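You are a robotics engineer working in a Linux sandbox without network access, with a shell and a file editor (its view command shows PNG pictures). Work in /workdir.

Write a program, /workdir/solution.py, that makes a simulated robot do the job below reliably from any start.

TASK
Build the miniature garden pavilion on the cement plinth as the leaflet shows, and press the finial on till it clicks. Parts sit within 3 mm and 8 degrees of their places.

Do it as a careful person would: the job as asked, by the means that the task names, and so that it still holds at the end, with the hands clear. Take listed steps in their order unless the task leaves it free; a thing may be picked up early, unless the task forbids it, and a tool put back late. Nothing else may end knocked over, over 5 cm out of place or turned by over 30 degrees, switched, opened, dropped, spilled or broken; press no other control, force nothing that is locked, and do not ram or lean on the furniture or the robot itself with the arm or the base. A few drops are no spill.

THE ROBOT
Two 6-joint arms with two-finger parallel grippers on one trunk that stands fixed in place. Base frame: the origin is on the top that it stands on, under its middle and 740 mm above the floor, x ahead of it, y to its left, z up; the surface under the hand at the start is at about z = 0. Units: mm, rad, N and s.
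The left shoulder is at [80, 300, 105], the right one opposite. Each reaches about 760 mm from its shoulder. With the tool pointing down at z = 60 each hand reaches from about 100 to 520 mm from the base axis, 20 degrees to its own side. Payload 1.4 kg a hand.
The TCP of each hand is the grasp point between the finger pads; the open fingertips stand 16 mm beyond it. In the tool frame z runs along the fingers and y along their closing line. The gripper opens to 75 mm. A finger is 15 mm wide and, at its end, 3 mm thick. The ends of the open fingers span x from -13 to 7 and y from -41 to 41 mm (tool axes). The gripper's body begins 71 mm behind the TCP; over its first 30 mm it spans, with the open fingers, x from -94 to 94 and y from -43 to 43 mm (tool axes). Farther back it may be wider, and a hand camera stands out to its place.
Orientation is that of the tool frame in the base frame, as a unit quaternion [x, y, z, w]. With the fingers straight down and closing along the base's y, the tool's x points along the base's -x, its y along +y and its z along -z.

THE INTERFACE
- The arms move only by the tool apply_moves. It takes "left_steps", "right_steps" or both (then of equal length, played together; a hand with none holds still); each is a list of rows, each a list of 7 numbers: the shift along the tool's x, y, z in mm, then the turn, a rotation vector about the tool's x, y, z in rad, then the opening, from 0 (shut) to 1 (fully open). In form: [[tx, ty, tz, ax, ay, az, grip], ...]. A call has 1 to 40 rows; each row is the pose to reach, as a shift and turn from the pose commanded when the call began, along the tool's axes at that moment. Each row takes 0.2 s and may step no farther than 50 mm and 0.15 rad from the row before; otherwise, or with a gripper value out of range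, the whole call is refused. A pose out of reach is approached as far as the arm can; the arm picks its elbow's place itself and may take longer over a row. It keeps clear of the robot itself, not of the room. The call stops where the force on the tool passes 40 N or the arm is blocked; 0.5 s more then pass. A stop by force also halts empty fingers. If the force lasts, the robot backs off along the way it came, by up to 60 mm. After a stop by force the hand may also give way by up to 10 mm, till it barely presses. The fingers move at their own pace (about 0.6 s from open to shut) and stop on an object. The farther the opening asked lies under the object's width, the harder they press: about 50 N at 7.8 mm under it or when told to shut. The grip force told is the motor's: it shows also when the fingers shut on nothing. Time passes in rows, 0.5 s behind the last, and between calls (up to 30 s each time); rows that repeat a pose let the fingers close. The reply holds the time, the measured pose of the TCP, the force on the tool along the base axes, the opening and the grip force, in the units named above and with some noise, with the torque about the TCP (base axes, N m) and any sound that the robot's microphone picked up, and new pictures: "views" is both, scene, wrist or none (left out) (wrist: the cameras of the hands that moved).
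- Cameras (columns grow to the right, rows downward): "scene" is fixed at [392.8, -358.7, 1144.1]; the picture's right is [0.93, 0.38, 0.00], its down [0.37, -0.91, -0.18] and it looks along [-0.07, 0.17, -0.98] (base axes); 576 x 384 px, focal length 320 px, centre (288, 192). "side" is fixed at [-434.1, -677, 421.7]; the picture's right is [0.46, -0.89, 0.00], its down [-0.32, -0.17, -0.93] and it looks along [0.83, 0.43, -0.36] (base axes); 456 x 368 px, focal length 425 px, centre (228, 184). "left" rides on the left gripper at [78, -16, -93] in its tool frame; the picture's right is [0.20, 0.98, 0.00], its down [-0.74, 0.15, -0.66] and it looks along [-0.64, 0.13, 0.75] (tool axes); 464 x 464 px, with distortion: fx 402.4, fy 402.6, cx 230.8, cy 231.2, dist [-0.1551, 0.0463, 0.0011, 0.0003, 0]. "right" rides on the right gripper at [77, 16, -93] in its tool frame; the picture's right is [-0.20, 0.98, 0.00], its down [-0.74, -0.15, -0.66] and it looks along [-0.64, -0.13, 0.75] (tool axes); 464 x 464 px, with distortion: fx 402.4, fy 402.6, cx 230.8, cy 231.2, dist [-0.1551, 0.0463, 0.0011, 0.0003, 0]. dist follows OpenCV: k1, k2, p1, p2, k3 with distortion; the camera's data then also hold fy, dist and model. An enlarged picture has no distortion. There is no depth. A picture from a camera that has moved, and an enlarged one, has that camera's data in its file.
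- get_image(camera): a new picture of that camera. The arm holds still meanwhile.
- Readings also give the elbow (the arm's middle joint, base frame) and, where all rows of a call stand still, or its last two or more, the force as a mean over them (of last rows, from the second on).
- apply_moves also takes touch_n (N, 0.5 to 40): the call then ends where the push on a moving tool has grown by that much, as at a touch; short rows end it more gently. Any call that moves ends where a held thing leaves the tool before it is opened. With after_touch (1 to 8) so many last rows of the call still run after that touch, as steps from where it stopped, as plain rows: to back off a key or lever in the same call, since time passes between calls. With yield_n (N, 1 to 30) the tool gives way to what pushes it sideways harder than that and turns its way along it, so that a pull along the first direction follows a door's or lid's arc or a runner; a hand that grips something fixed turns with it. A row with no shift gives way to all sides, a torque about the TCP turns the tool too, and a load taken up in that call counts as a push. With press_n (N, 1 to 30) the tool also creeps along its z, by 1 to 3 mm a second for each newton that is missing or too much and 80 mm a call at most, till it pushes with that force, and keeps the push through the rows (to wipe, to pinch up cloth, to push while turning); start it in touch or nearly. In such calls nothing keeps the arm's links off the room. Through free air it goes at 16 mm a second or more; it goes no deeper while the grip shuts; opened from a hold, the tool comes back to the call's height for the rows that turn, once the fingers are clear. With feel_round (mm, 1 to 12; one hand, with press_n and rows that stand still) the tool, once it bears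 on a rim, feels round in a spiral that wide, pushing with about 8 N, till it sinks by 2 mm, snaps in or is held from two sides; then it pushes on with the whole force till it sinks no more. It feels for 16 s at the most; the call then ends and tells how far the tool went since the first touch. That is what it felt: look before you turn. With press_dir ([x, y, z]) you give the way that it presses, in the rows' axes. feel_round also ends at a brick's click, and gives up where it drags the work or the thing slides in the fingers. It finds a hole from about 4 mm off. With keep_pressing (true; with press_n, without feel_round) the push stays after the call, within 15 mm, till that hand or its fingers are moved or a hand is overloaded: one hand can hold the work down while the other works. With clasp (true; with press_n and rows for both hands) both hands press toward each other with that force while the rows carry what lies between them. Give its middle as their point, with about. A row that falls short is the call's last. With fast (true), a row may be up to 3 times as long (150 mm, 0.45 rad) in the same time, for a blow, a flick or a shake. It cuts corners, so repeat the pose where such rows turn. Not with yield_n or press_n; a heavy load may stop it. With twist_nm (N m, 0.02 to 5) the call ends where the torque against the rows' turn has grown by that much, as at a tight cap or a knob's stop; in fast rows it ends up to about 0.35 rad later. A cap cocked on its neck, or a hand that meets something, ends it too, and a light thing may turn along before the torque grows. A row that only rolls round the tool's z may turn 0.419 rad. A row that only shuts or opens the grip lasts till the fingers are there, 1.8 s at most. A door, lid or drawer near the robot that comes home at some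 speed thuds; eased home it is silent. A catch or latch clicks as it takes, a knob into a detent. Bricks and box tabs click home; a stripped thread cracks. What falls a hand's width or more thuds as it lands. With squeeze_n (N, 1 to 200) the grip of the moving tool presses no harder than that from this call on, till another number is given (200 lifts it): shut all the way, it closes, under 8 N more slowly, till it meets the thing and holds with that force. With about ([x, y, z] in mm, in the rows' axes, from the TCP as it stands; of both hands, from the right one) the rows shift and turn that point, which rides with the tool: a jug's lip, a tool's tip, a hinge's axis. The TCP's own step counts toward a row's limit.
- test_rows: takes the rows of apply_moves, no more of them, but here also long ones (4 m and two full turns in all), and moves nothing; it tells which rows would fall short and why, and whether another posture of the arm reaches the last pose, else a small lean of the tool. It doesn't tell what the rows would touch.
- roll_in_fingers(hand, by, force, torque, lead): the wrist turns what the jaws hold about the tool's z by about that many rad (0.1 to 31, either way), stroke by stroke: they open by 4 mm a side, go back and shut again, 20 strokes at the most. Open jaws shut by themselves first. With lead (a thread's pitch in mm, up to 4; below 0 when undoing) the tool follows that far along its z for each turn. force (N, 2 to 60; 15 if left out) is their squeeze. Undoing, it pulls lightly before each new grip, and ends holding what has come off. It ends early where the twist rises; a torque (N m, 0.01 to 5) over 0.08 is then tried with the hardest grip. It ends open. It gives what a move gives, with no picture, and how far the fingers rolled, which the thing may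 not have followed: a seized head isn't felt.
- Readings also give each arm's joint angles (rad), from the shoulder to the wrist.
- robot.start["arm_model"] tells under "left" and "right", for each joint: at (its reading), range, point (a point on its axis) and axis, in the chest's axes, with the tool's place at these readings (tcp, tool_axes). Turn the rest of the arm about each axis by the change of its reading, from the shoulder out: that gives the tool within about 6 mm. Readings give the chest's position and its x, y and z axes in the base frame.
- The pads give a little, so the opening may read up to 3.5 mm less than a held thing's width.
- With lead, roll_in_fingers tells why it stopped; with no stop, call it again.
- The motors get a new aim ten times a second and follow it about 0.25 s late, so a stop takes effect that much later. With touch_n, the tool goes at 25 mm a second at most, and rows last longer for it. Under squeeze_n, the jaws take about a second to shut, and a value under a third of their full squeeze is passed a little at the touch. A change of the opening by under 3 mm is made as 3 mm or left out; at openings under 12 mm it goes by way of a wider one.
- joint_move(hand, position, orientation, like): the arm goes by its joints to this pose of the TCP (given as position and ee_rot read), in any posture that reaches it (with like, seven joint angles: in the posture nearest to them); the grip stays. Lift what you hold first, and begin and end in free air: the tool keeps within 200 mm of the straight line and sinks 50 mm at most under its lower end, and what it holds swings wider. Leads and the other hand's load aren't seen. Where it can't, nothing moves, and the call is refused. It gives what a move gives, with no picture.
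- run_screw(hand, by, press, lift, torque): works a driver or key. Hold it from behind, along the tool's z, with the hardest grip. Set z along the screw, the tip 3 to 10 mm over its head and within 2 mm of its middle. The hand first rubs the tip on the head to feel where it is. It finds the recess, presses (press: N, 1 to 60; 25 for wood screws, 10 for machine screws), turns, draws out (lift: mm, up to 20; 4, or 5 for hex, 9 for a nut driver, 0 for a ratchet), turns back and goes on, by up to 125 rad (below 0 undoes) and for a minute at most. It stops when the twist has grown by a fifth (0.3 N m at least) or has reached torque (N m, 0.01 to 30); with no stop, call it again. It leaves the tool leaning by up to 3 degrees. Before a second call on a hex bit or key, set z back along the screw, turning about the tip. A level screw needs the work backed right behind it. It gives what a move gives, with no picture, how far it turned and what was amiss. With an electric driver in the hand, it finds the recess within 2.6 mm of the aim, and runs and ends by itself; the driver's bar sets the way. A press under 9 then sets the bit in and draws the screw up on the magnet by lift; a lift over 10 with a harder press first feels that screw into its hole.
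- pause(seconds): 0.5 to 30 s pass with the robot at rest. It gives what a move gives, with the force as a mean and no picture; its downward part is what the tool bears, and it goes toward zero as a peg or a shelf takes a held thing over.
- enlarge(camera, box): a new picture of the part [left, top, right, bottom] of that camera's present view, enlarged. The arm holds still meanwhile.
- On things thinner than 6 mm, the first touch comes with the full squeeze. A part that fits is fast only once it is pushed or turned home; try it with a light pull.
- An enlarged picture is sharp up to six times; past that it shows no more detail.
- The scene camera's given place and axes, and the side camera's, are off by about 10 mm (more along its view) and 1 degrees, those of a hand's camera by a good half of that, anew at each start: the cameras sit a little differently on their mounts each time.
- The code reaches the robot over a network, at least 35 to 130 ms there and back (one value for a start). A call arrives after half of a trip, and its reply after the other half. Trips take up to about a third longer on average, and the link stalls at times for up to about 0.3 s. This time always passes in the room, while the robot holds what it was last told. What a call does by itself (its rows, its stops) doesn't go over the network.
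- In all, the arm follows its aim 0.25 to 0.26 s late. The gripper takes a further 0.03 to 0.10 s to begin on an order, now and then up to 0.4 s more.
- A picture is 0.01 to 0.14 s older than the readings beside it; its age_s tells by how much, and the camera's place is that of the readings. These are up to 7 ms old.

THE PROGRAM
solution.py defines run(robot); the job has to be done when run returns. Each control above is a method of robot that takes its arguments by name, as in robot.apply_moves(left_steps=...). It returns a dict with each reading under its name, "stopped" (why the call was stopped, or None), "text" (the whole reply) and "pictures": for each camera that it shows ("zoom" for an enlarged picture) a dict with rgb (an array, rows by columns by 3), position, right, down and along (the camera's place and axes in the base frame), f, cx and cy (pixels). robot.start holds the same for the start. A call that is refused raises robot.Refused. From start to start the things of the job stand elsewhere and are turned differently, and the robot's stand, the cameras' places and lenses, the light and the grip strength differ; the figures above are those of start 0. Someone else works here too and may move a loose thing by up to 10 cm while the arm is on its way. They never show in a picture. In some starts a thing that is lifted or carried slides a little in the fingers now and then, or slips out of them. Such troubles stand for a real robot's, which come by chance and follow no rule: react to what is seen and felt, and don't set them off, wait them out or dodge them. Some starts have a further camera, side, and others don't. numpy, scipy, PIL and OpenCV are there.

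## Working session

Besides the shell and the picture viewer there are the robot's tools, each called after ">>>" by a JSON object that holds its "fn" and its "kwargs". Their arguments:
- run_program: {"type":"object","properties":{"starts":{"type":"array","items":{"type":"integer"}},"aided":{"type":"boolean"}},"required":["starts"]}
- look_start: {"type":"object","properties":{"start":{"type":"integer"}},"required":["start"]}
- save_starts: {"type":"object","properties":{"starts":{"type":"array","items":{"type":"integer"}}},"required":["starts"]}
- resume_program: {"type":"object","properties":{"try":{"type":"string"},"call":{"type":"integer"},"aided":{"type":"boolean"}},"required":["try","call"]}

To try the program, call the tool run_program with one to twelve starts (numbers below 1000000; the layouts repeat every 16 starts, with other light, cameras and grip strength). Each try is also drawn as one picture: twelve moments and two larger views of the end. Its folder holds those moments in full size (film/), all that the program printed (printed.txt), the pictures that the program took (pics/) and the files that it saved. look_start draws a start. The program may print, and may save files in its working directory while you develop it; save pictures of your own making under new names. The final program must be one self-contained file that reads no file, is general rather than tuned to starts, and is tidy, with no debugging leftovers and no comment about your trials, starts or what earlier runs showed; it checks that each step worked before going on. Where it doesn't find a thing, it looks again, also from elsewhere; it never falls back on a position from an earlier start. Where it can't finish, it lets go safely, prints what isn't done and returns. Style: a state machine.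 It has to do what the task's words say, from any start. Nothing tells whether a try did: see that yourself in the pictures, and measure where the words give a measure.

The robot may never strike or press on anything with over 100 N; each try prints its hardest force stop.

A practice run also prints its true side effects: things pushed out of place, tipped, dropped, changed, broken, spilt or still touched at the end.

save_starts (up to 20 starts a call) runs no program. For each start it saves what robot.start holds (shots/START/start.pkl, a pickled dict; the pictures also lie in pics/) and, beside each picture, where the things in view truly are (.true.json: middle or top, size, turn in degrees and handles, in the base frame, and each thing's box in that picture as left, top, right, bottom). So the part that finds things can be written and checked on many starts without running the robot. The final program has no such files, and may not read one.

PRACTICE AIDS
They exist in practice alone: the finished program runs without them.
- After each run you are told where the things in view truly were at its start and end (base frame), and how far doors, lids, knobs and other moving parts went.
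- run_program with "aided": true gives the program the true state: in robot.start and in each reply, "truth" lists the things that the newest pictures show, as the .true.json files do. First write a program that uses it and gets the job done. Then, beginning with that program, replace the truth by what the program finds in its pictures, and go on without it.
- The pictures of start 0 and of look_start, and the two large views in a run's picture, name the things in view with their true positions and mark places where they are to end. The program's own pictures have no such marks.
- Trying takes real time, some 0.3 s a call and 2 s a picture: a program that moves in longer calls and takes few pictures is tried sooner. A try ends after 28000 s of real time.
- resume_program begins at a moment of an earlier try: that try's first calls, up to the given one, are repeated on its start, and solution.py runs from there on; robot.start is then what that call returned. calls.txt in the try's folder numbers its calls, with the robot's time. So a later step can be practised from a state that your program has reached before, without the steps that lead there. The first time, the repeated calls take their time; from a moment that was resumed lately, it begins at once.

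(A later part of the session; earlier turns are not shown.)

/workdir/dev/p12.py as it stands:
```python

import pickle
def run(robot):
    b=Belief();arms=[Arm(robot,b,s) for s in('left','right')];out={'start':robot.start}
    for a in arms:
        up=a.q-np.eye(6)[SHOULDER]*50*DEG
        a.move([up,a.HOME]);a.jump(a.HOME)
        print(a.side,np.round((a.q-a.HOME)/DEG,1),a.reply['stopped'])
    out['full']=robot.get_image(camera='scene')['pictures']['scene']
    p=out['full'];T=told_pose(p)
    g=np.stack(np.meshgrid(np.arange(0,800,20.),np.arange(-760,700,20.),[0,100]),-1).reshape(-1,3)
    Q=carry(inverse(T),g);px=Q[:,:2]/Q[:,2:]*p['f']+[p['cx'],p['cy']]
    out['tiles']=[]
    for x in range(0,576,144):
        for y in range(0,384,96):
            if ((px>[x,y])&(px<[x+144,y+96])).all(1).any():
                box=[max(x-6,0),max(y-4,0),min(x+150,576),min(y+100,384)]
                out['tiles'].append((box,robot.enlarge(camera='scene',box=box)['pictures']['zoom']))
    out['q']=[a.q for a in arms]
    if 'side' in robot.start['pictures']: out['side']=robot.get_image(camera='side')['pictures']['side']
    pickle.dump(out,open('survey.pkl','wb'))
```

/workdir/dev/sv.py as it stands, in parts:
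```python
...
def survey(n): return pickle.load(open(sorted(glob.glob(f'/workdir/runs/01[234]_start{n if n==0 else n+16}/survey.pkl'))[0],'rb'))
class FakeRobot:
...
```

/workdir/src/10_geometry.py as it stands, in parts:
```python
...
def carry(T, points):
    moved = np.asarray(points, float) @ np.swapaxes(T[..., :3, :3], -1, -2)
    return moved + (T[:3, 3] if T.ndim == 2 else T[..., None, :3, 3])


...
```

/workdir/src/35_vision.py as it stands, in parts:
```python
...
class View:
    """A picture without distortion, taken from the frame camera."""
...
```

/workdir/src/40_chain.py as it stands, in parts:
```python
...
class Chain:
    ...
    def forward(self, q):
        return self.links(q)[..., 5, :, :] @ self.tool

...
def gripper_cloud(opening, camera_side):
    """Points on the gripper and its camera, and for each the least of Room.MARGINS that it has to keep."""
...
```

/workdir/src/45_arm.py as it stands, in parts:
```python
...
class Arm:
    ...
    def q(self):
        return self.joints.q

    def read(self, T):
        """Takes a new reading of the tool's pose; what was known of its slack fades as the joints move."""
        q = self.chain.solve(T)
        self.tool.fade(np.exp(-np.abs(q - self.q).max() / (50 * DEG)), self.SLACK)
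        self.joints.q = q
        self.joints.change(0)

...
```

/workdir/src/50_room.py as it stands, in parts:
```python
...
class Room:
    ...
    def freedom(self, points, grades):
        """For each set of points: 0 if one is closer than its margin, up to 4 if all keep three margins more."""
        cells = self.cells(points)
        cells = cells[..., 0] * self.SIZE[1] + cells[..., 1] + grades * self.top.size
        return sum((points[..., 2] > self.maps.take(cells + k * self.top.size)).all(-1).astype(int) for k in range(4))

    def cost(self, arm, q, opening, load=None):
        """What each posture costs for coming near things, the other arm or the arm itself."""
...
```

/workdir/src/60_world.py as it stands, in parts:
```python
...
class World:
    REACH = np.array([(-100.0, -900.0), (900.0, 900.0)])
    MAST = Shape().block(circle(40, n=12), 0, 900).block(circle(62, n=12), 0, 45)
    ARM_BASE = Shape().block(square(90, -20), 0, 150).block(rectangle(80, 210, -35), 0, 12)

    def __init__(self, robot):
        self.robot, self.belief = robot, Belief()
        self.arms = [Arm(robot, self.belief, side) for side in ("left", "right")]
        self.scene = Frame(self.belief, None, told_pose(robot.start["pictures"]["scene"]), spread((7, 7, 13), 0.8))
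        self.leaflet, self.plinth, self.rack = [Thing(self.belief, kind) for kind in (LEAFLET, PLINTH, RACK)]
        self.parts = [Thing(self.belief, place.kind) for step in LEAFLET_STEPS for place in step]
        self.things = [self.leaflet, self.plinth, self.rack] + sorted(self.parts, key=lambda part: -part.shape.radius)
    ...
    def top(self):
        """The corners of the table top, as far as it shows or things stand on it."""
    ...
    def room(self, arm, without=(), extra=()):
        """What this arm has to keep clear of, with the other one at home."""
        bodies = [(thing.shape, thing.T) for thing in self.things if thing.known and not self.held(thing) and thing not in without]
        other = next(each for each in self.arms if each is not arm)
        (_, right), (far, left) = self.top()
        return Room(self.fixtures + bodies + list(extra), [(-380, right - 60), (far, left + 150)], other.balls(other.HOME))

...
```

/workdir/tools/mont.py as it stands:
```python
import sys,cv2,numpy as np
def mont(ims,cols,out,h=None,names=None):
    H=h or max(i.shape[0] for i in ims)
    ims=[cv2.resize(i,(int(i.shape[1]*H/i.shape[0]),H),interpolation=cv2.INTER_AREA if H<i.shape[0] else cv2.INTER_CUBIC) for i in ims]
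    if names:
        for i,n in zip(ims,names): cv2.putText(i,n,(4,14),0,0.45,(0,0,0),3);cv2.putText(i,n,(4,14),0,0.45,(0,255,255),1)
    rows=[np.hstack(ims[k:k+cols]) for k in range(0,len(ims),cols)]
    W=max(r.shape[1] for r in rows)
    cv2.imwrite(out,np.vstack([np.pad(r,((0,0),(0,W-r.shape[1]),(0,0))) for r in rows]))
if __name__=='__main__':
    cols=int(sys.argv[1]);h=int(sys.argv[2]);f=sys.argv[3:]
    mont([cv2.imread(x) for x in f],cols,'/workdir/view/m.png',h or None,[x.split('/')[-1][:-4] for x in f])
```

```bash
cd /workdir && cat src/70_plan.py src/80_job.py dev/spy.py
```

```text
# ----------------------------------------------------------------------------
# Choosing the hand and the grasp that take a part to its place.
# ----------------------------------------------------------------------------

PICK_PLAY, PUT_PLAY = 22, 11


class Errand:
    """One pick and one put. pick: the tool's pose in the part's frame; put: the tool's pose in the room.
    place: None for a stop on the table top. drop: how far the part is left to slide down by itself."""

    def __init__(self, cost, arm, part, grasp, pick, put, place=None, drop=0.0):
        self.cost, self.arm, self.part, self.grasp, self.place, self.drop = cost, arm, part, grasp, place, drop
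        self.pick, self.put = inverse(part.T) @ pick, put


def lift_of(part):
    """How far a part has to be lifted straight up before it is free."""
    return 4 + (part.place.depth if part.place else 0 if part.parent is None else 12)


def pick_costs(world, arm, part):
    grasps = grasps_of(part.kind)
    costs, tools = grasp_costs(arm, world.room(arm), part.kind, part.T, grasps, lift_of(part), PICK_PLAY)
    return costs + [grasp.cost for grasp in grasps], tools


def put_costs(world, arm, place, built=()):
    """For each grasp: what it costs to put a part in this place, the tool's pose there and the drop that is left."""
    options = []
    for drop in (0, 15, 30, 45, 60) if place.depth > 50 else (0,):
        T = shifted(world.seat(place), Z * drop)
        room = world.room(arm, extra=[(place.kind.shape, T)] + [(other.kind.shape, world.seat(other)) for other in built])
        costs, tools = grasp_costs(arm, room, place.kind, T, grasps_of(place.kind), place.depth + 5 - drop, PUT_PLAY)
        options.append((costs + drop / 20, tools, np.full(len(costs), drop)))
    best = np.argmin([costs for costs, _, _ in options], 0)
    return [np.array(each)[best, np.arange(len(best))] for each in zip(*options)]


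def hardest_first(world, places):
    """The place that would be hardest to reach once the others are filled."""
    def cost(place):
        others = [other for other in places if other is not place]
        return min(np.min(put_costs(world, arm, place, others)[0] + [grasp.cost for grasp in grasps_of(place.kind)]) for arm in world.arms)

    return max(places, key=cost) if len(places) > 1 else places[0]


def plan(world, place, parts, shunned):
    """The best errand that brings one of these parts to the place, or at least nearer to it; None if there is none."""
    grasps = grasps_of(place.kind)
    puts = {arm: put_costs(world, arm, place) for arm in world.arms}
    picks = {(arm, part): pick_costs(world, arm, part) for arm in world.arms for part in parts}
    errands = []
    for (arm, part), (costs, tools) in picks.items():
        costs += [3 * shunned.count((arm, grasp)) for grasp in grasps]
        k = np.argmin(costs + puts[arm][0])
        errands.append(Errand(costs[k] + puts[arm][0][k], arm, part, grasps[k], tools[k], puts[arm][1][k], place, puts[arm][2][k]))
    best = min(errands, key=lambda errand: errand.cost)
    if best.cost > 9:
        part = min(parts, key=lambda part: min(picks[arm, part][0].min() for arm in world.arms))
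        errands += stopovers(world, part, {arm: picks[arm, part] for arm in world.arms}, puts)
    return min((errand for errand in errands if np.isfinite(errand.cost)), key=lambda errand: errand.cost, default=None)


def stopovers(world, part, picks, puts):
    """Errands that set a part down on the top where it can be taken anew, by either hand, as its place needs it."""
    kind, grasps, random = part.kind, grasps_of(part.kind), np.random.default_rng(0)
    rooms = {arm: world.room(arm, without=[part]) for arm in world.arms}
    ring = at_height(np.vstack([circle(kind.shape.radius * k + 15) for k in (0, 0.5, 1)]), 6)

    def best_grasp(T, costs, play):
        options = []
        for arm in world.arms:
            some = [k for k in np.argsort(costs[arm])[:12] if np.isfinite(costs[arm][k])]
            there, tools = grasp_costs(arm, rooms[arm], kind, T, grasps[some], 4, play)
            options += [(costs[arm][k] + cost, arm, k, tool) for k, cost, tool in zip(some, there, tools)]
        return min(options, key=lambda option: option[0], default=(np.inf,))

    errands, onward_costs = [], {arm: puts[arm][0] + [grasp.cost for grasp in grasps] for arm in world.arms}
    for spot in random.uniform(*(world.top() + [[130], [-130]]), (500, 2)):
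        rest = kind.rests[random.integers(len(kind.rests)) * (lean_of(part.T) > 0.5)]
        T = flat_pose(*spot, 0, random.uniform(0, 2 * np.pi)) @ rest
        if len(errands) < 25 and rooms[world.arms[0]].freedom(ring + [*spot, 0], 0):
            onward = best_grasp(T, onward_costs, PICK_PLAY)[0]
            cost, *way = best_grasp(T, {arm: picks[arm][0] for arm in world.arms}, PUT_PLAY) if np.isfinite(onward) else (np.inf,)
            if np.isfinite(cost):
                arm, k, tool = way
                errands.append(Errand(cost + onward + 2, arm, part, grasps[k], picks[arm][1][k], tool))
    return errands


# ----------------------------------------------------------------------------
# The job, as a state machine: each state is a method that returns the next one.
# ----------------------------------------------------------------------------

class Lost(Trouble):
    """A thing is not where it was believed to be."""


class Job:
    MOST_TROUBLES = 25
    HOVER, PLUNGE = 3.0, 5.0
    PECKS = [(0, 0), (0, 0), (1.5, 0), (-1.5, 0), (0, 1.5), (0, -1.5), (2.8, 0), (-2.8, 0), (1.8, 2), (-1.8, -2), (-1.8, 2), (1.8, -2)]

    def __init__(self, robot):
        self.robot, self.world = robot, World(robot)
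        self.place = self.errand = None
        self.calibrated, self.shunned, self.troubles, self.clicked = [], [], 0, False

    def run(self):
        state = self.fold_arms
        while state:
            try:
                state = state()
            except (Trouble, self.robot.Refused) as trouble:
                self.troubles += 1
                print(f"{state.__name__}: {trouble}")
                state = None if state == self.finish else self.recover if self.troubles < self.MOST_TROUBLES else self.finish

    # -- moves and looks that the states share --------------------------------

    def go(self, arm, goal):
        """Takes an arm, with what it holds, through free air to a posture."""
        load = None if arm.held is None else carry(arm.held.local, np.vstack([arm.held.shape.corners[::3], arm.held.shape.skin[::4]]))
        path = route(arm, self.world.room(arm), goal, load)
        if path is None:
            raise Trouble(f"there is no free way for the {arm.side} arm")
        arm.move(path)

    def send_home(self, arm):
        if np.abs(arm.q - arm.HOME).max() > 4 * DEG:
            self.go(arm, arm.HOME)

    def make_way_for(self, arm):
        for other in self.world.arms:
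            if other is not arm:
                self.send_home(other)

    def rise(self, arm, straight):
        path = rising(arm, arm.tool.T, straight)
        path = path[np.isfinite(path).all(1)]
        arm.move(path if len(path) else [arm.q - np.eye(6)[SHOULDER] * 8 * DEG], 9, 0)

    def look(self, arm, *things):
        """Takes a picture and checks these things in it, with what they stand in. Returns what it says of the last."""
        view, world = arm.picture(), self.world
        for thing in things:
            if thing.parent in (world.rack, world.plinth) and thing.parent not in things:
                world.observe(thing.parent, view)
            verdict = world.observe(thing, view)
        self.view = view
        return verdict

    def open_places(self):
        filled = [part.place for part in self.world.parts]
        return next((left for step in LEAFLET_STEPS if (left := [place for place in step if place not in filled])), [])

    # -- finding things ---------------------------------------------------------

    def fold_arms(self):
        for arm in self.world.arms:
            arm.move([arm.q - np.eye(6)[SHOULDER] * 50 * DEG, arm.HOME])
            arm.jump(arm.HOME)
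        self.world.overview = View(self.robot.get_image(camera="scene")["pictures"]["scene"], self.world.scene)
        return self.survey

    def survey(self):
        """Looks over the table with the scene camera, with the arms out of its way in one posture after another."""
        world = self.world
        grid = level_grid(*(world.top() + [[100, 30], [-50, -30]]), 25, 20).reshape(-1, 3)
        unseen = np.ones(len(grid))
        for arm in world.arms:
            self.send_home(arm)
        for _ in range(3):
            hidden = np.zeros(len(grid), bool)
            for arm in world.arms:
                hidden |= self.stand_aside(arm, grid, unseen)
            unseen *= np.where(hidden, 1, 0.05)
            world.overview = world.scene_view()
            for thing in world.things:
                if thing.known and thing.parent is None and world.observe(thing, world.overview) is False:
                    world.lose(thing)
            if world.find_missing(world.overview):
                return self.choose
        return self.sweep

    def stand_aside(self, arm, grid, weights):
        """Moves an arm to where it hides least of the weighted grid from the scene camera; returns what it hides."""
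        postures = arm.HOME + np.random.default_rng(0).uniform([-50, -15, -50, -20, 0, 0], [50, 50, 25, 110, 0, 0], (300, 6)) * DEG
        balls = arm.balls(postures)
        fit = (balls[:, 7:, 2] > 250).all(1) & (balls[:, 15:, 2] > 370).all(1) & (balls[..., 1] * -arm.camera_side > 130).all(1)
        fit &= np.isfinite(arm.chain.strain(postures)) & (self.world.room(arm).cost(arm, postures, FULL_GAP) == 0)
        options = [(Balls(each, 65).hides(grid, self.world.scene.T[:3, 3]), q) for each, q in zip(balls[fit], postures[fit])]
        hidden, q = min(options, key=lambda option: option[0] @ weights)
        self.go(arm, q)
        return hidden

    def sweep(self):
        """Looks over the table with the hands' cameras for what the scene camera did not show."""
        world = self.world
        for point in level_grid(*(world.top() + [[200, 130], [0, 0]]), 210, 0).reshape(-1, 3):
            arm = min(world.arms, key=lambda arm: length(point - arm.chain.base))
            self.make_way_for(arm)
            for q in viewpoints(arm, world.room(arm), point, 380, 450, 1):
                self.go(arm, q)
                if world.find_missing(arm.picture()):
                    return self.choose
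        if not (world.plinth.known and all(part.known for part in world.parts if part.kind is self.open_places()[0].kind)):
            raise Lost("not found: " + ", ".join(thing.kind.name for thing in world.things if not thing.known))
        return self.choose

    def calibrate(self):
        """Learns how the errand's arm stands off its readings, by looking at large things from several sides."""
        arm, world = self.errand.arm, self.world
        self.make_way_for(arm)
        marks = sorted((thing for thing in world.things[1:5] if thing.known), key=lambda thing: length(thing.middle - arm.chain.base))
        for mark, count, opening in (marks[0], 4, FULL_GAP), (marks[1], 3, 40):
            arm.grip(opening)
            for q in viewpoints(arm, world.room(arm), mark.middle, 250, 350, count):
                self.go(arm, q)
                view = arm.picture()
                world.observe_fingers(arm, view)
                for thing in [mark] + [other for other in marks if other is not mark]:
                    world.observe(thing, view)
        if np.sqrt(np.trace(arm.tool.covariance(marks[0])[:3, :3])) > 4:
            world.lose(marks[0])
            raise Lost(f"the {arm.side} camera does not find the {marks[0].kind.name}")
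        self.calibrated.append(arm)
        return self.choose

    # -- building -----------------------------------------------------------------

    def choose(self):
        world, places = self.world, self.open_places()
        if not places:
            return self.finish if self.clicked else self.press
        if self.place not in places:
            self.place, self.shunned = hardest_first(world, places), []
        parts = [part for part in world.parts if part.kind is self.place.kind and part.known and not part.place]
        if not parts or not world.plinth.known:
            return self.survey
        self.errand = plan(world, self.place, parts, self.shunned)
        if self.errand is None:
            print(f"Neither hand can bring the {self.place.kind.name} to its place.")
            return self.finish
        return self.pick if self.errand.arm in self.calibrated else self.calibrate

    def pick(self):
        errand, world = self.errand, self.world
        arm, part = errand.arm, errand.part
        self.make_way_for(arm)
        arm.grip(min(errand.grasp.width + PICK_PLAY, FULL_GAP))
        planned = part.T
        self.go(arm, rising(arm, planned @ errand.pick, lift_of(part))[-1])
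        seen = self.look(arm, part)
        if part.parent is None and (not seen or part.kind in (STEP, FINIAL)):
            seen = world.find(part, self.view, [min(part.kind.rests, key=lambda rest: abs(lean_of(rest) - lean_of(planned)))])
        if not seen:
            world.lose(part.parent or part)
            raise Lost(f"the {part.kind.name} is not where it was")
        errand.pick = inverse(part.T) @ nearest_equal(part.kind, part.T, planned) @ errand.pick
        moved = gap(planned @ errand.grasp.T, nearest_equal(part.kind, part.T, planned) @ errand.grasp.T)
        if length(moved[:3]) > 12 or length(moved[3:]) > 12 * DEG:
            return self.choose
        self.take_hold(arm, part, errand.pick, errand.grasp)
        return self.put if errand.place else self.set_down

    def reach_around(self, arm, part, pick):
        """Brings the open fingers down to where they pinch the part."""
        path = rising(arm, part.T @ pick, lift_of(part))
        arm.move(path[:-4:-1], 10)
        self.look(arm, part)
        arm.move(rising(arm, shifted(part.T @ pick, Z), lift_of(part))[-4::-1], 7, 4)
        for attempt in range(7):
            if attempt < 2:
                self.look(arm, part)
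            off = gap(part.T @ pick @ pose(p=PAD), arm.tool.T @ pose(p=PAD))
            if (np.abs(off) < np.r_[1.2, 1.4, 1.2, np.ones(3) * DEG] * (1 + attempt / 6)).all():
                return
            arm.run_up(arm.solve(part.T @ pick))
        raise Trouble(f"the fingers do not come to the {part.kind.name}")

    def take_hold(self, arm, part, pick, grasp):
        self.reach_around(arm, part, pick)
        lift = lift_of(part)
        arm.relax()
        off = gap(part.T @ pick @ pose(p=PAD), arm.tool.T @ pose(p=PAD))
        arm.grip(0)
        if not grasp.width - 3.5 < arm.gap < grasp.width + 2:
            raise Trouble(f"the fingers shut to {arm.gap:.1f} mm on the {part.kind.name}")
        if part.parent is not None:
            part.parent.loosen(on_top(part.parent.T, 1.5, 1, 0.01))
        local = inverse(nudge(grasp.T @ pose(p=PAD), off * [1, 0, 1, 0, 1, 0]) @ pose(p=-PAD))
        part.reset(arm.tool, local, about_pads(local, spread((0.7, 0.25, 0.6), (0.5, 1.0, 0.5))))
        arm.held, part.place = part, None
        self.rise(arm, lift)
        self.check_hold(arm)

    def check_hold(self, arm, *others):
        """Makes sure that the hand still holds its part, and sees how it sits in the fingers."""
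        part = arm.held
        if self.look(arm, *others, part) is False or arm.gap < min(self.errand.grasp.width - 3.5, self.errand.grasp.width / 2):
            arm.held = None
            self.world.lose(part)
            raise Lost(f"the {part.kind.name} is no longer in the fingers")

    def let_go(self, arm, straight):
        arm.relax()
        arm.held.hang_on(None)
        arm.held = None
        arm.grip(min(self.errand.grasp.width + PUT_PLAY, FULL_GAP))
        self.rise(arm, straight)

    def set_down(self):
        """Sets the part on the table top, to be taken anew."""
        arm, part = self.errand.arm, self.errand.part
        target = self.errand.put @ inverse(self.errand.grasp.T)
        self.go(arm, rising(arm, target @ inverse(part.local), 4)[-1])
        self.check_hold(arm)
        path = rising(arm, target @ inverse(part.local), 4)
        arm.move(np.vstack([path[::-1], arm.solve(shifted(target, -2.5 * Z) @ inverse(part.local))]), 6, 4)
        self.let_go(arm, 4)
        self.world.lay(part, part.T, 3, 6)
        self.look(arm, part)
        return self.choose

    def put(self):
        errand, world = self.errand, self.world
        arm, part, place = errand.arm, errand.part, errand.place
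        planned = errand.put @ inverse(errand.grasp.T)
        guides = [world.plinth] + [other for other in world.parts if other.place and other.kind is place.on]

        def above(height):
            return shifted(nearest_equal(part.kind, world.seat(place), planned), Z * height)

        def way_in():
            return rising(arm, above(place.depth) @ inverse(part.local), 5)

        self.go(arm, way_in()[-1])
        self.check_hold(arm, *guides)
        arm.move(way_in()[:-4:-1], 10)
        for peck in self.PECKS:
            offset = spin(Z, np.arctan2(*arm.camera.T[1::-1, 2])) @ np.r_[peck, 0]
            if self.peck(arm, guides, lambda: shifted(above(place.depth), offset)):
                break
        else:
            raise Trouble(f"the {part.kind.name} does not go into its place")
        self.sink(arm, above(errand.drop))
        self.let_go(arm, place.depth + 5 - errand.drop)
        part.reset(world.plinth, inverse(world.plinth.T) @ above(0), spread((0.7, 0.7, 1), 1.2))
        world.plinth.loosen(on_top(world.plinth.T, 0.7, 0.4, 0.01))
        return self.check

    def peck(self, arm, guides, rim):
        """Hovers with the held part right over the pose rim(), then dips by the shoulder alone. Did it go in?"""
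        part, shoulder = arm.held, np.eye(6)[SHOULDER]
        foot = part.shape.corners[part.shape.corners[:, 2] < 3]
        lever = length((part.T[:3, 3] - arm.chain.base)[:2]) - 20

        def height():
            return part.T[2, 3] - rim()[2, 3]

        for attempt in range(12):
            if attempt < 2:
                self.check_hold(arm, *guides)
            arm.run_up(arm.solve(rim() @ inverse(part.local)) - shoulder * self.HOVER / lever)
            landing = arm.tool_at(arm.q + shoulder * height() / lever) @ part.local
            miss = np.linalg.norm((carry(landing, foot) - carry(rim(), foot))[:, :2], axis=1).max()
            if attempt > 0 and miss < 0.55 + 0.06 * attempt:
                break
        dip = shoulder * (height() + self.PLUNGE) / lever
        for share in 1, 0.6:
            arm.play(np.linspace(arm.aim, arm.aim + share * dip, 7)[1:])
            if height() < -2.5:
                return True
        arm.move([arm.q - shoulder * (2 * self.HOVER - height()) / lever], 4)
        return False

    def sink(self, arm, target):
        """Lowers the held part, which its seat now guides, to the target's height."""
        part = arm.held
        for beyond in 3, 7:
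            drop = part.T[2, 3] - target[2, 3]
            column = shifted(target, Z * np.linspace(drop, -beyond, int(abs(drop) / 8) + 3)[1:, None])
            arm.move(arm.solve(column @ inverse(part.local)), 3, 3)
            if part.T[2, 3] - target[2, 3] < 1.2:
                return

    def check(self):
        """Sees whether the part that was just let go sits in its place."""
        world, arm, part, place = self.world, self.errand.arm, self.errand.part, self.errand.place
        seen = self.look(arm, part)
        for q in [] if seen else viewpoints(arm, world.room(arm), part.middle, 190, 280, 3):
            if not seen:
                self.go(arm, q)
                seen = self.look(arm, part)
        if not seen:
            world.lose(part)
            raise Lost(f"the {part.kind.name} is not to be seen in its place")
        off = gap(nearest_equal(part.kind, place.T, part.local), part.local)
        if length(off[:3]) > 2.5 + 6 * (part.kind is FINIAL) or length(off[3:5]) > 4 * DEG:
            raise Trouble(f"the {part.kind.name} sits {length(off[:3]):.1f} mm off its place")
        part.reset(world.plinth, nearest_equal(part.kind, part.local, place.T), part.covariance(world.plinth))
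        part.place = place
        print(f"The {part.kind.name} is in its place.")
        return self.choose

    def press(self):
        return self.finish

    # -- when things go wrong, and the end -------------------------------------------

    def recover(self):
        return self.finish

    def finish(self):
        for arm in self.world.arms:
            self.send_home(arm)


def run(robot):
    Job(robot).run()


# ---- development only: logs, overlays ----
import pickle,time,traceback
_LOG=open('dev.txt','w');_N=[0];_T0=time.time();_SEEN=[]
def _say(*a): print(f'{time.time()-_T0:5.0f}',*a,file=_LOG,flush=True)
def _r(v,n=1): return np.round(np.asarray(v,float),n).tolist()
def _g(d): return _r(np.r_[d[:3],d[3:]/DEG])
def _wrap(cls,name,after=None,before=None):
    f=getattr(cls,name)
    def g(s,*a,**k):
        c=before(s,*a,**k) if before else None
        r=f(s,*a,**k)
        if after: after(s,r,c,*a,**k)
        return r
    g.__name__=name;setattr(cls,name,g)
def _flush():
    if not _SEEN: return
    v=_SEEN[0][0].view;k=1.5 if v.size[0]<500 else 1;im=cv2.resize(v.rgb[:,:,::-1].copy(),None,fx=k,fy=k,interpolation=cv2.INTER_CUBIC)
    for s,col in _SEEN:
        s=Sight(s.view,s.shape,s.T,s.covariance,s.beside,s.before)
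        if s.sample(3/k):
            for p in (s.pixels()+.5)*k-.5: im[int(np.clip(round(p[1]),0,im.shape[0]-1)),int(np.clip(round(p[0]),0,im.shape[1]-1))]=col
    cv2.imwrite(f'v{v.n:03d}.jpg',im,[1,88]);_SEEN.clear()
def _mark(s,col):
    if _SEEN and _SEEN[0][0].view is not s.view: _flush()
    _SEEN.append((s,col))
def _vinit(s,r,c,*a): _N[0]+=1;s.n=_N[0]
_wrap(View,'__init__',_vinit)
_LAST=[None]
def _srch(s,r,c,*a): _LAST[0]=s
_wrap(Sight,'search',_srch)
def _took(w,r,c,f,s):
    _mark(s,(0,255,0));_say(f'    v{s.view.n}',getattr(getattr(f,'kind',0),'name','fingers'),f'm{s.merit:.2f} n{len(s.points)} s{s.strain:.0f}',_g(gap(s.expected,s.T)))
_wrap(World,'take_in',_took)
def _obs(w,r,c,t,v):
    if r is not True and _LAST[0] is not c: s=_LAST[0];_mark(s,(255,0,255));_say(f'    v{v.n}',t.kind.name,r,f'm{s.merit:.2f} n{len(s.points)}',_r(s.shares(t.kind.colour),2))
_wrap(World,'observe',_obs,lambda w,t,v:_LAST[0])
_wrap(World,'find',lambda w,r,c,t,v,rests:_say('   find',t.kind.name,r,_r(t.middle) if r else '',round(yaw_of(t.T)/DEG) if r else ''))
for _n in 'fold_arms survey sweep calibrate choose pick put set_down check press recover finish take_hold sink let_go pull_plinth'.split():
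    if hasattr(Job,_n): _wrap(Job,_n,None,(lambda n:lambda s,*a:_say(f'[{n}] t={max(x.reply["t"] for x in s.world.arms):.0f} call={_C[0]}'))(_n))
def _chosen(s,r,c):
    e=s.errand
    if e and r.__name__=='pick': _say('  errand',e.part.kind.name,e.arm.side,'tilt',e.grasp.tilt,'hold',_r(carry(e.grasp.T,PAD)),'cost',round(e.cost,1),'drop',e.drop,'place',_r(e.place.T[:3,3]) if e.place else None)
_wrap(Job,'choose',_chosen)
_wrap(Job,'calibrate',lambda s,r,c:_say('  offsets',_r(s.errand.arm.joints.offsets/DEG,2),'mount',_g(gap(s.errand.arm.told_mount,s.errand.arm.camera.local))))
def _pecked(s,r,c,arm,guides,rim): _say('  peck',r,'runups',_U[0]-c,_g(gap(rim(),arm.held.T)),'F',arm.reply[arm.side+'_contact_force'])
_U=[0];_C=[0]
_wrap(Job,'peck',_pecked,lambda s,*a:_U[0])
def _ru(a,r,c,goal): _U[0]+=1;_say('     runup',_r((a.q-goal)/DEG,2),_r(a.tool.T[:3,3]-a.tool_at(goal)[:3,3]))
_wrap(Arm,'run_up',_ru)
_wrap(Job,'sink',lambda s,r,c,arm,T:_say('  sunk',_g(gap(T,arm.held.T)),'F',arm.reply[arm.side+'_contact_force']))
_wrap(Job,'reach_around',lambda s,r,c,arm,part,pick:_say('  around',_g(gap(part.T@pick@pose(p=PAD),arm.tool.T@pose(p=PAD)))))
_wrap(Job,'check',lambda s,r,c:_say('  checked',_g(gap(s.errand.place.T,s.errand.part.local)),'at',_r(s.errand.part.middle)))
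_wrap(Arm,'grip',lambda a,r,c,o:_say('  grip',o,a.gap))
class _Robot:
    def __init__(s,r): s.r=r;s.start=r.start;s.Refused=r.Refused
    def __getattr__(s,n):
        f=getattr(s.r,n)
        def g(**k):
            r=f(**k);_C[0]+=1
            extra={a:b for a,b in r.items() if a not in s.start and a!='truth' and not a.endswith(('mean force',)) and 'joints allow' not in a}
            if r.get('stopped') or extra: _say('  !!',n,r.get('stopped'),extra)
            return r
        return g
def run(robot):
    job=Job(_Robot(robot))
    try: job.run()
    except Exception: _say(traceback.format_exc());raise
    finally: _flush();_say('END',_C[0],'calls',job.troubles,'troubles')
```

View /workdir/start0/pics/000_scene.png

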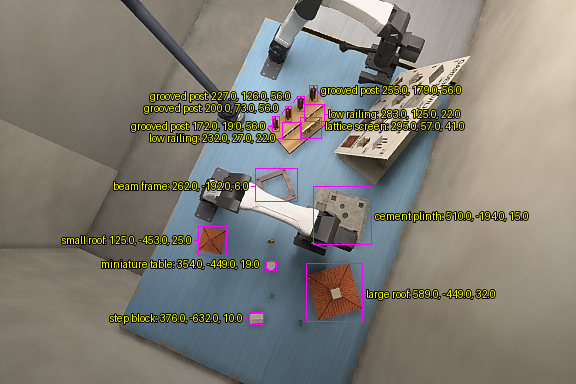

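```bash
cd /workdir && cat dev/core.py dev/sv.py dev/truth.py dev/t_plan.py tools/build.sh; ls runs/015_start13 runs/015_start13/pics | head -40; cat runs/015_start13/dev.txt runs/015_start13/printed.txt runs/015_start13/calls.txt
```

```text
import glob,sys,pickle,json,time
sys.path.insert(0,'/workdir/tools')
from mont import mont
for _f in sorted(glob.glob('/workdir/src/[0-9]*.py')):
    exec(compile(open(_f).read(),_f,'exec'))
def draw(sights,scale=1,view=None,crop=None,colour=(0,255,0)):
    v=view or sights[0].view
    im=cv2.resize(v.rgb[:,:,::-1].copy(),None,fx=scale,fy=scale,interpolation=cv2.INTER_AREA if scale<1 else cv2.INTER_CUBIC);P=[]
    for s in sights:
        s=Sight(s.view,s.shape,s.T,s.covariance,s.beside,s.before);s.sample(3/scale)
        for p in ((s.pixels()+.5)*scale-.5): im[int(np.clip(round(p[1]),0,im.shape[0]-1)),int(np.clip(round(p[0]),0,im.shape[1]-1))]=colour;P.append(p)
    if crop is not None and P:
        P=np.array(P);c=(P.min(0)+P.max(0))/2;h=np.ptp(P,axis=0).max()/2+crop;im=cv2.getRectSubPix(im,(int(2*h),int(2*h)),tuple(map(float,c)))
    return im
from truth import *
def survey(n): return pickle.load(open(sorted(glob.glob(f'/workdir/runs/01[234]_start{n if n==0 else n+16}/survey.pkl'))[0],'rb'))
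class FakeRobot:
    def __init__(s,start,m): s.start,s.m=start,m
    def enlarge(s,camera,box):
        m=s.m;k=576/(box[2]-box[0])/3;A=np.array([[k,0,-box[0]*3*k+.5*k-.5],[0,k,-box[1]*3*k+.5*k-.5]])
        return {'pictures':{'zoom':dict(m,rgb=cv2.warpAffine(m['rgb'],A,(576,384),flags=cv2.INTER_CUBIC),f=m['f']*k,cx=(m['cx']-box[0]*3)*k,cy=(m['cy']-box[1]*3)*k)}}
from core import *
NAMES={'cement plinth':PLINTH,'step block':STEP,'miniature table':TABLE,'drum stool':STOOL,'grooved post':POST,'low railing':RAILING,'lattice screen':SCREEN,'beam frame':FRAME,'large roof':LARGE_ROOF,'small roof':SMALL_ROOF,'finial':FINIAL,'parts holder':RACK,'leaflet':LEAFLET}
def true_pose(t):
    k=NAMES[t['name']];x,y,z=t['centre'];T=flat_pose(x,y,t['foot_top_z'][0],t['yaw']*DEG)
    if k is PLINTH: T=T@flat_pose(0,15)
    if k is FINIAL and t['tilt']>45: T=pose(spin(Z,t['yaw']*DEG)@spin(Y,t['tilt']*DEG),[x,y,6.5])@flat_pose(0,0,-13.5)
    return k,T
def layout(n):
    d={}
    for f in glob.glob(f'/workdir/shots/{n%16}/pics/*.true.json'):
        for x in json.load(open(f))['things']: d[(x['name'],tuple(x['centre']))]=x
    L=[true_pose(t) for t in d.values()]
    if not any(k is RACK for k,_ in L): L.append((RACK,[T for k,T in L if k is SCREEN][0]@flat_pose(0,-47,-6)))
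    if n%16 in LEAF and not any(k is LEAFLET for k,_ in L): x,y,a=LEAF[n%16];L.append((LEAFLET,flat_pose(x,y,0,a*DEG)))
    return L
LEAF={3:(597,305,-89),14:(625,294,-93),12:(638,151,-86)}
def start(n): return pickle.load(open(f'/workdir/shots/{n%16}/start.pkl','rb'))
from sv import *
M=pickle.load(open('mosaics.pkl','rb'))
LEAF.update({0:(569,193,-107),1:(645,275,-91),2:(647,157,-89),4:(605,158,-89),5:(639,263,-91),6:(626,226,-88),7:(644,223,-90),8:(648,144,-91),9:(625,101,-91),10:(657,532,-89),11:(630,136,-90),13:(663,256,-88),15:(630,140,-89)})
def world(n):
    s=survey(n);w=World(FakeRobot(s['start'],M[n][0]));w.scene.reset(None,M[n][1],spread(1,.1));w.overview=View(M[n][0],w.scene)
    top=w.top();top[1,0]=745;w.top=lambda:top
    for a in w.arms: a.read(a.chain.forward(a.HOME))
    for k,T in layout(n):
        t=next(t for t in w.things if t.kind is k and not t.known);w.lay(t,T,1,1)
        if k in(POST,SCREEN,RAILING): t.reset(None,T,spread(1,1))
    for t in w.parts:
        if t.kind in(POST,SCREEN,RAILING): t.hang_on(w.rack)
    return w
if __name__=='__main__':
  for n in map(int,sys.argv[1:]):
    t0=time.time();w=world(n);out=[]
    for step in LEAFLET_STEPS:
        todo=list(step)
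        while todo:
            pl=hardest_first(w,todo);todo.remove(pl);parts=[p for p in w.parts if p.kind is pl.kind and p.known and not p.place]
            if not parts: continue
            txt=pl.kind.name.split()[-1][:4]
            for k in range(3):
                e=plan(w,pl,parts,[])
                if e is None: txt+=':***';part=parts[0];break
                txt+=f':{e.arm.side[0]}{e.grasp.tilt}/{e.cost:.0f}'+(f'd{e.drop}' if e.drop else '');part=e.part
                if e.place: break
                w.lay(part,e.put@inverse(e.grasp.T),1,1)
            part.reset(w.plinth,pl.T,spread(1,1));part.place=pl;out.append(txt)
    print(n,' '.join(out),f'{time.time()-t0:.0f}s',flush=True)
#!/bin/bash
cd /workdir; cat src/[0-9]*.py "$@" > solution.py; python3 -m py_compile solution.py
runs/015_start13:
calls.txt
dev.txt
film
film.png
pics
printed.txt
solution.py

runs/015_start13/pics:
000_left.json
000_left.png
000_right.json
000_right.png
000_scene.json
000_scene.png
000_side.json
000_side.png
007_scene.json
007_scene.png
    0 [fold_arms] t=0 call=0
    6   !! get_image None {'taken': ''}
    6 [survey] t=17 call=5
    6 [recover] t=17 call=5
    6 [finish] t=17 call=5
    6 END 5 calls 1 troubles
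survey: there is no free way for the left arm
1 7.8 s apply_moves
2 8.6 s joint_move
3 16.4 s apply_moves
4 17.2 s joint_move
5 17.3 s get_image
```

```bash
cd /workdir/dev && cat > t_route.py <<'E'
from sv import *
s=survey(13)
w=World(FakeRobot(s['start'],None))
for a in w.arms: a.read(a.chain.forward(a.HOME))
import cv2
from PIL import Image
j=json.load(open('/workdir/runs/015_start13/pics/007_scene.json'));print(j)
pic=dict(s['start']['pictures']['scene'],rgb=np.array(Image.open('/workdir/runs/015_start13/pics/007_scene.png').convert('RGB')))
w.overview=View(pic,w.scene);print(w.top())
for a in w.arms:
    r=w.room(a);q=a.HOME
    print(a.side,r.cost(a,q[None],75))
    points, grades = gripper_cloud(75, a.camera_side)
    points, bones = carry(a.chain.forward(q), points), a.chain.bones(q)
    print(r.freedom(points,grades), r.freedom(bones[3:],r.LINK))
    print(bones.round())
    print(a.chain.forward(q).round(2))
E
python3 t_route.py
```

```text
{'position': [568.3, 171.6, 1081.4], 'right': [-0.7941, 0.6077, 0.0], 'down': [0.5867, 0.7667, -0.2608], 'along': [-0.1585, -0.2071, -0.9654], 'f': 340.3, 'cx': 288.0, 'cy': 192.0, 'age_s': 0.086}
[[-100. -510.]
 [ 670.  450.]]
left [inf]
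4 0
[[  80.  300.  105.]
 [  42.  300.  127.]
 [   4.  300.  149.]
 [ -34.  300.  171.]
 [ -72.  300.  193.]
 [-110.  300.  215.]
 [-149.  300.  237.]
 [-157.  300.  286.]
 [-123.  300.  294.]
 [ -89.  300.  301.]
 [ -55.  300.  309.]
 [ -20.  300.  316.]
 [  14.  300.  324.]
 [  48.  300.  331.]
 [  82.  300.  339.]
 [  82.  300.  339.]
 [  81.  300.  378.]
 [  79.  300.  418.]
 [ 108.  300.  408.]
 [ 125.  300.  455.]]
[[ 9.4000e-01  0.0000e+00  3.4000e-01  2.0582e+02]
 [ 0.0000e+00  1.0000e+00 -0.0000e+00  3.0003e+02]
 [-3.4000e-01  0.0000e+00  9.4000e-01  5.4936e+02]
 [ 0.0000e+00  0.0000e+00  0.0000e+00  1.0000e+00]]
right [inf]
4 0
[[  80. -300.  105.]
 [  42. -300.  127.]
 [   4. -300.  149.]
 [ -34. -300.  171.]
 [ -72. -300.  193.]
 [-110. -300.  215.]
 [-149. -300.  237.]
 [-157. -300.  286.]
 [-123. -300.  294.]
 [ -89. -300.  301.]
 [ -55. -300.  309.]
 [ -20. -300.  316.]
 [  14. -300.  324.]
 [  48. -300.  331.]
 [  82. -300.  339.]
 [  82. -300.  339.]
 [  81. -300.  378.]
 [  79. -300.  418.]
 [ 108. -300.  408.]
 [ 125. -300.  455.]]
[[ 9.4000e-01 -0.0000e+00  3.4000e-01  2.0590e+02]
 [ 0.0000e+00  1.0000e+00  0.0000e+00 -2.9998e+02]
 [-3.4000e-01 -0.0000e+00  9.4000e-01  5.4924e+02]
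 [ 0.0000e+00  0.0000e+00  0.0000e+00  1.0000e+00]]
```

View /workdir/runs/015_start13/film.png

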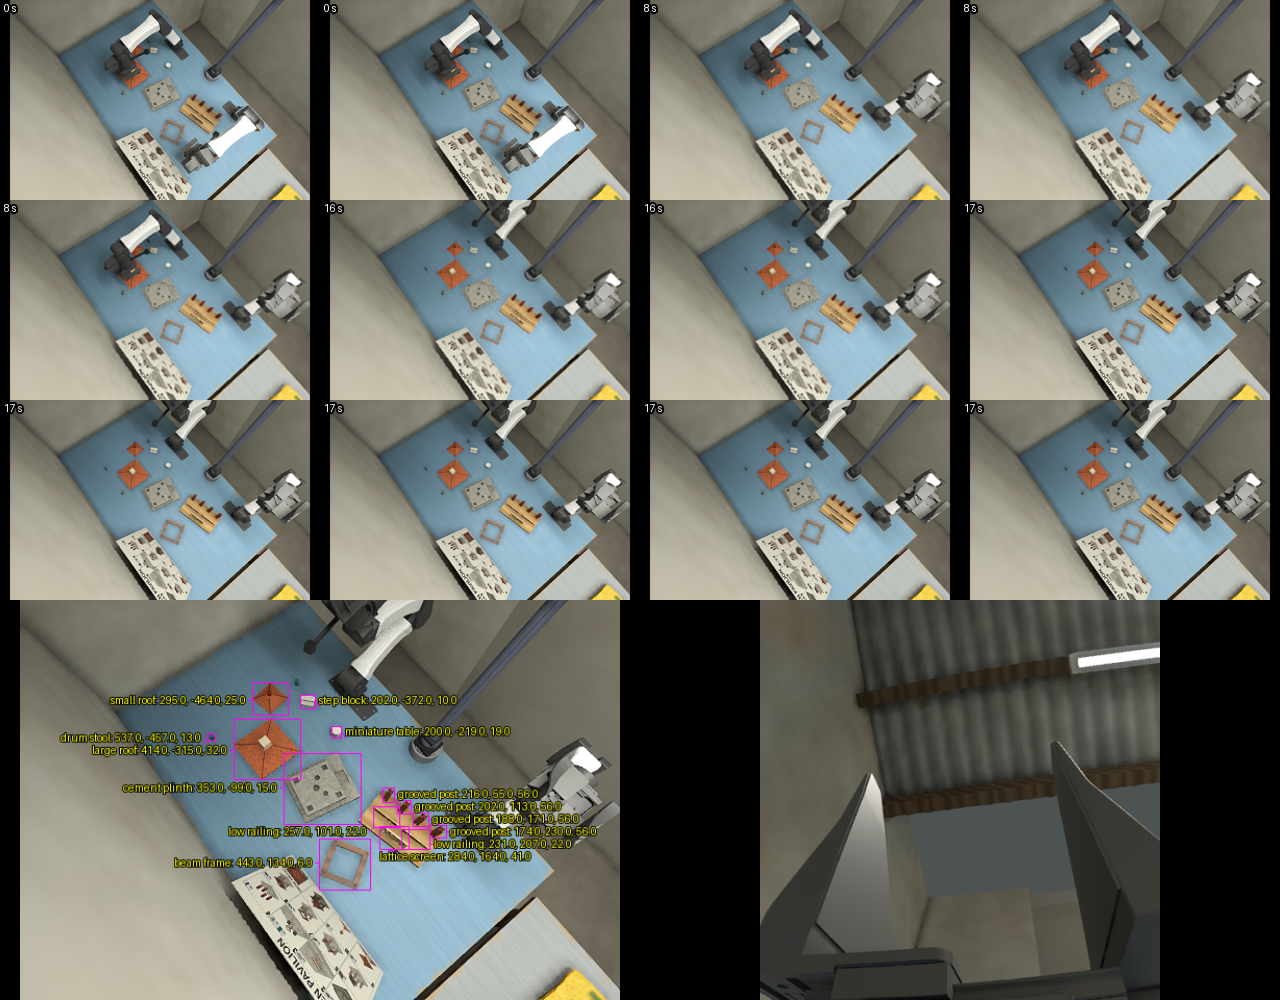

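```bash
cd /workdir && sed -i 's/ARM_BASE = Shape().block(square(90, -20), 0, 150)/ARM_BASE = Shape().block(square(90, -20), 0, 110)/' src/60_world.py && (cd dev && python3 t_route.py | grep -E "left|right") && sed -i "s/and a!='truth' and/and a not in('truth','taken') and/" dev/spy.py && tools/build.sh dev/spy.py
```

```text
{'position': [568.3, 171.6, 1081.4], 'right': [-0.7941, 0.6077, 0.0], 'down': [0.5867, 0.7667, -0.2608], 'along': [-0.1585, -0.2071, -0.9654], 'f': 340.3, 'cx': 288.0, 'cy': 192.0, 'age_s': 0.086}
left [0.]
right [0.]
```

>>> {"fn": "run_program", "kwargs": {"starts": [13]}}

```text
start 13: the program ran to its end; ended at 33 s after 27 calls; force stops 0; side effects: none; picture: runs/016_start13/film.png
truly, at the start (base frame, mm): cement plinth middle [353.0, -99.0, 15.0], turned -101.0 degrees; step block middle [202.0, -372.0, 10.0], turned 133.0 degrees; miniature table middle [200.0, -219.0, 19.0], turned 52.0 degrees; drum stool middle [537.0, -457.0, 13.0], turned -172.0 degrees; grooved post middle [174.0, 230.0, 56.0], turned -76.0 degrees; grooved post middle [188.0, 171.0, 56.0], turned -76.0 degrees; grooved post middle [202.0, 113.0, 56.0], turned -76.0 degrees; grooved post middle [216.0, 55.0, 56.0], turned -76.0 degrees; low railing middle [231.0, 207.0, 22.0], turned -76.0 degrees; low railing middle [257.0, 101.0, 22.0], turned -76.0 degrees; lattice screen middle [284.0, 164.0, 41.0], turned -76.0 degrees; beam frame middle [443.0, 134.0, 6.0], turned -59.0 degrees; large roof middle [414.0, -315.0, 32.0], turned -88.0 degrees; small roof middle [295.0, -464.0, 25.0], turned -80.0 degrees; finial middle [541.0, -253.0, 7.0], turned -136.0 degrees; parts holder middle [239.0, 153.0, 9.0], turned -76.0 degrees
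truly, at the end (base frame, mm): cement plinth middle [353.0, -99.0, 15.0], turned -101.0 degrees; step block middle [202.0, -372.0, 10.0], turned 133.0 degrees; miniature table middle [200.0, -219.0, 19.0], turned 52.0 degrees; drum stool middle [537.0, -457.0, 13.0], turned -172.0 degrees; grooved post middle [174.0, 230.0, 56.0], turned -76.0 degrees; grooved post middle [188.0, 171.0, 56.0], turned -76.0 degrees; grooved post middle [202.0, 113.0, 56.0], turned -76.0 degrees; grooved post middle [216.0, 55.0, 56.0], turned -76.0 degrees; low railing middle [231.0, 207.0, 22.0], turned -76.0 degrees; low railing middle [257.0, 101.0, 22.0], turned -76.0 degrees; lattice screen middle [284.0, 164.0, 41.0], turned -76.0 degrees; beam frame middle [443.0, 134.0, 6.0], turned -59.0 degrees; large roof middle [414.0, -315.0, 32.0], turned -88.0 degrees; small roof middle [295.0, -464.0, 25.0], turned -80.0 degrees
calibrate: row 1 steps farther than a row can; nothing moved
finish: row 1 steps farther than a row can; nothing moved
```

```bash
cd /workdir && cat runs/016_start13/dev.txt runs/016_start13/calls.txt; ls runs/016_start13; grep -n "def play" -A14 old/* dev/pa.py dev/p12.py | head -60; cat dev/pa.py
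```

```text
    0 [fold_arms] t=0 call=0
    5 [survey] t=17 call=5
    8   !! enlarge None {'2.93 times; it has an f, cx and cy of its own': ''}
    8   !! enlarge None {'2.87 times; it has an f, cx and cy of its own': ''}
    9   !! enlarge None {'2.91 times; it has an f, cx and cy of its own': ''}
    9   !! enlarge None {'2.87 times; it has an f, cx and cy of its own': ''}
    9   !! enlarge None {'2.91 times; it has an f, cx and cy of its own': ''}
    9   !! enlarge None {'2.93 times; it has an f, cx and cy of its own': ''}
   10   !! enlarge None {'2.87 times; it has an f, cx and cy of its own': ''}
   10   !! enlarge None {'2.93 times; it has an f, cx and cy of its own': ''}
   12     v3 leaflet m0.99 n230 s1 [-1.9, 1.9, 1.0, 1.1, -0.0, 1.2]
   12    find leaflet True [646.1, 235.9, 132.5] -89
   12     v3 plinth m0.90 n439 s5 [1.5, -2.2, -11.5, 0.2, 0.3, 4.0]
   12    find plinth True [346.0, -98.4, 15.0] -101
   13     v3 parts holder m0.83 n181 s1 [-0.1, 2.6, -2.0, -0.1, 0.3, -1.4]
   13    find parts holder True [229.7, 157.1, 9.0] 104
   13     v3 parts holder m0.81 n181 s0 [-0.0, -0.1, -0.5, -0.0, -0.0, 0.0]
   13     v3 large roof m0.89 n185 s4 [-1.8, -1.2, 1.0, -0.1, 0.2, 9.3]
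   13    find large roof True [405.3, -309.2, 32.0] 92
   14     v3 beam frame m0.86 n248 s3 [1.1, 1.2, 1.0, 0.2, -0.8, -6.4]
   14    find beam frame True [431.9, 139.8, 6.0] 31
   14     v3 small roof m0.79 n98 s0 [1.1, 0.3, 0.2, 0.0, 0.1, 2.6]
   14    find small roof True [285.0, -459.5, 24.5] 10
   16   !! enlarge None {'8.00 times; it has an f, cx and cy of its own': ''}
   16   !! enlarge None {'8.00 times; it has an f, cx and cy of its own': ''}
   17   !! enlarge None {'8.00 times; it has an f, cx and cy of its own': ''}
   18   !! enlarge None {'8.00 times; it has an f, cx and cy of its own': ''}
   19   !! enlarge None {'8.00 times; it has an f, cx and cy of its own': ''}
   19     v4 step block m0.72 n156 s0 [-0.5, -0.4, 0.6, 0.0, 0.4, -2.0]
   19    find step block True [191.3, -367.3, 10.0] 133
   20   !! enlarge None {'8.00 times; it has an f, cx and cy of its own': ''}
   20     v9 miniature table m0.89 n86 s0 [0.4, -0.2, -0.1, -0.4, 0.3, 0.5]
   20    find miniature table True [189.1, -213.3, 18.5] 1
   20   !! enlarge None {'8.00 times; it has an f, cx and cy of its own': ''}
   21     v10 finial m0.61 n59 s0 [0.2, 0.6, 0.4, 1.4, 0.1, 0.1]
   21    find finial True [531.7, -246.9, 7.0] -137
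   21   !! enlarge None {'8.00 times; it has an f, cx and cy of its own': ''}
   21     v11 drum stool m0.81 n44 s0 [0.3, -0.4, 0.0, -0.6, 0.1, 0.4]
   21    find drum stool True [177.5, -449.3, 12.5] 3
   22   !! enlarge None {'8.00 times; it has an f, cx and cy of its own': ''}
   22     v12 drum stool m0.82 n46 s0 [0.7, -0.7, 0.2, -0.6, -0.3, 0.1]
   22    find drum stool True [527.1, -452.7, 12.5] 0
   22 [choose] t=23 call=25
   22 [calibrate] t=23 call=25
   22 [recover] t=23 call=25
   22 [finish] t=23 call=25
   23 END 25 calls 2 troubles
1 7.8 s apply_moves
2 8.6 s joint_move
3 16.4 s apply_moves
4 17.1 s joint_move
5 17.2 s get_image
6 20.6 s apply_moves
7 23.4 s apply_moves
8 23.5 s get_image
9 23.6 s enlarge
10 23.7 s enlarge
11 23.8 s enlarge
12 23.9 s enlarge
13 24.0 s enlarge
14 24.1 s enlarge
15 24.1 s enlarge
16 24.2 s enlarge
17 28.9 s enlarge
18 29.3 s enlarge
19 29.8 s enlarge
20 30.4 s enlarge
21 30.8 s enlarge
22 31.4 s enlarge
23 31.6 s enlarge
24 32.1 s enlarge
25 32.4 s enlarge
calls.txt
dev.txt
film
film.png
pics
printed.txt
solution.py
v003.jpg
v004.jpg
v009.jpg
v010.jpg
v011.jpg
v012.jpg

import pickle
LOG=[]
class A:
    def __init__(s,robot,side):
        s.r,s.side=robot,side;s.ch=Chain(robot.start,side);s.note(robot.start);s.aim=None;s.grip=1.0
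        s.band=np.array([.4,1.0,1.1,.7,.8,.7])*DEG
    def note(s,r):
        s.last=r;s.q=np.array(r[s.side+'_joint angles'])[JOINTS]
        if r['stopped'] or 'reach' in r['text']: print('!!',r['text'])
    def jump(s,T):
        s.note(s.r.joint_move(hand=s.side,position=T[:3,3].tolist(),orientation=Rotation.from_matrix(T[:3,:3]).as_quat().tolist()))
        s.aim=s.ch.solve(T,s.q)
    def rows(s,aims,**kw):
        T0=s.ch.forward(s.aim);full=[s.aim]
        for a in aims:
            d=gap(s.ch.forward(full[-1]),s.ch.forward(a));n=int(max(length(d[:3])/45,length(d[3:])/.14))+1
            full+=list(np.linspace(full[-1],a,n+1)[1:])
        aims=full[1:]
        s.note(s.r.apply_moves(**{s.side+'_steps':[[*gap(T0,s.ch.forward(a)).tolist(),s.grip] for a in aims]},**kw));s.aim=aims[-1].copy()
        LOG.append((s.tag,np.array(aims),s.q,{k:v for k,v in s.last.items() if k not in('pictures','text')}))
    def pause(s,t):
        s.note(s.r.pause(seconds=t));LOG.append((s.tag+'_p',s.aim[None],s.q,{k:v for k,v in s.last.items() if k not in('pictures','text')}))
    def shot(s,tag,box=(0,0,464,464),cam=None):
        p=s.r.enlarge(camera=cam or s.side,box=list(box))['pictures']['zoom'];LOG.append((tag,p,s.q,{k:v for k,v in s.last.items() if k not in('pictures','text')}));cv2.imwrite(tag+'.png',p['rgb'][:,:,::-1])

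MOUNT={'right':pose(np.array([[-0.202, -0.7394, -0.6423], [0.9794, -0.1529, -0.1321], [-0.0005, -0.6557, 0.755]]),[77.5,16.3,-93.8]),'left':pose(np.array([[0.2041, -0.7384, -0.6427], [0.9789, 0.1548, 0.1331], [0.0012, -0.6563, 0.7545]]),[77.5,-16,-93.8])}
def see(side,P,dist,heading,tilt,up=0.):
    R=tool_axes(heading*DEG,tilt*DEG);M=MOUNT[side]
    return pose(R,np.array(P,float)-R@M[:3,:3]@unit([0,-up,1])*dist-R@M[:3,3])
def line(a,T,n=6):
    T0=a.ch.forward(a.aim);d=gap(T0,T);q=a.aim;out=[]
    for f in np.linspace(0,1,n+1)[1:]:
        q=a.ch.solve(nudge(T0,d*f),q);out.append(q)
    a.rows(out+[q])
def hold(a,g): a.grip=g;a.rows([a.aim]*6)
```

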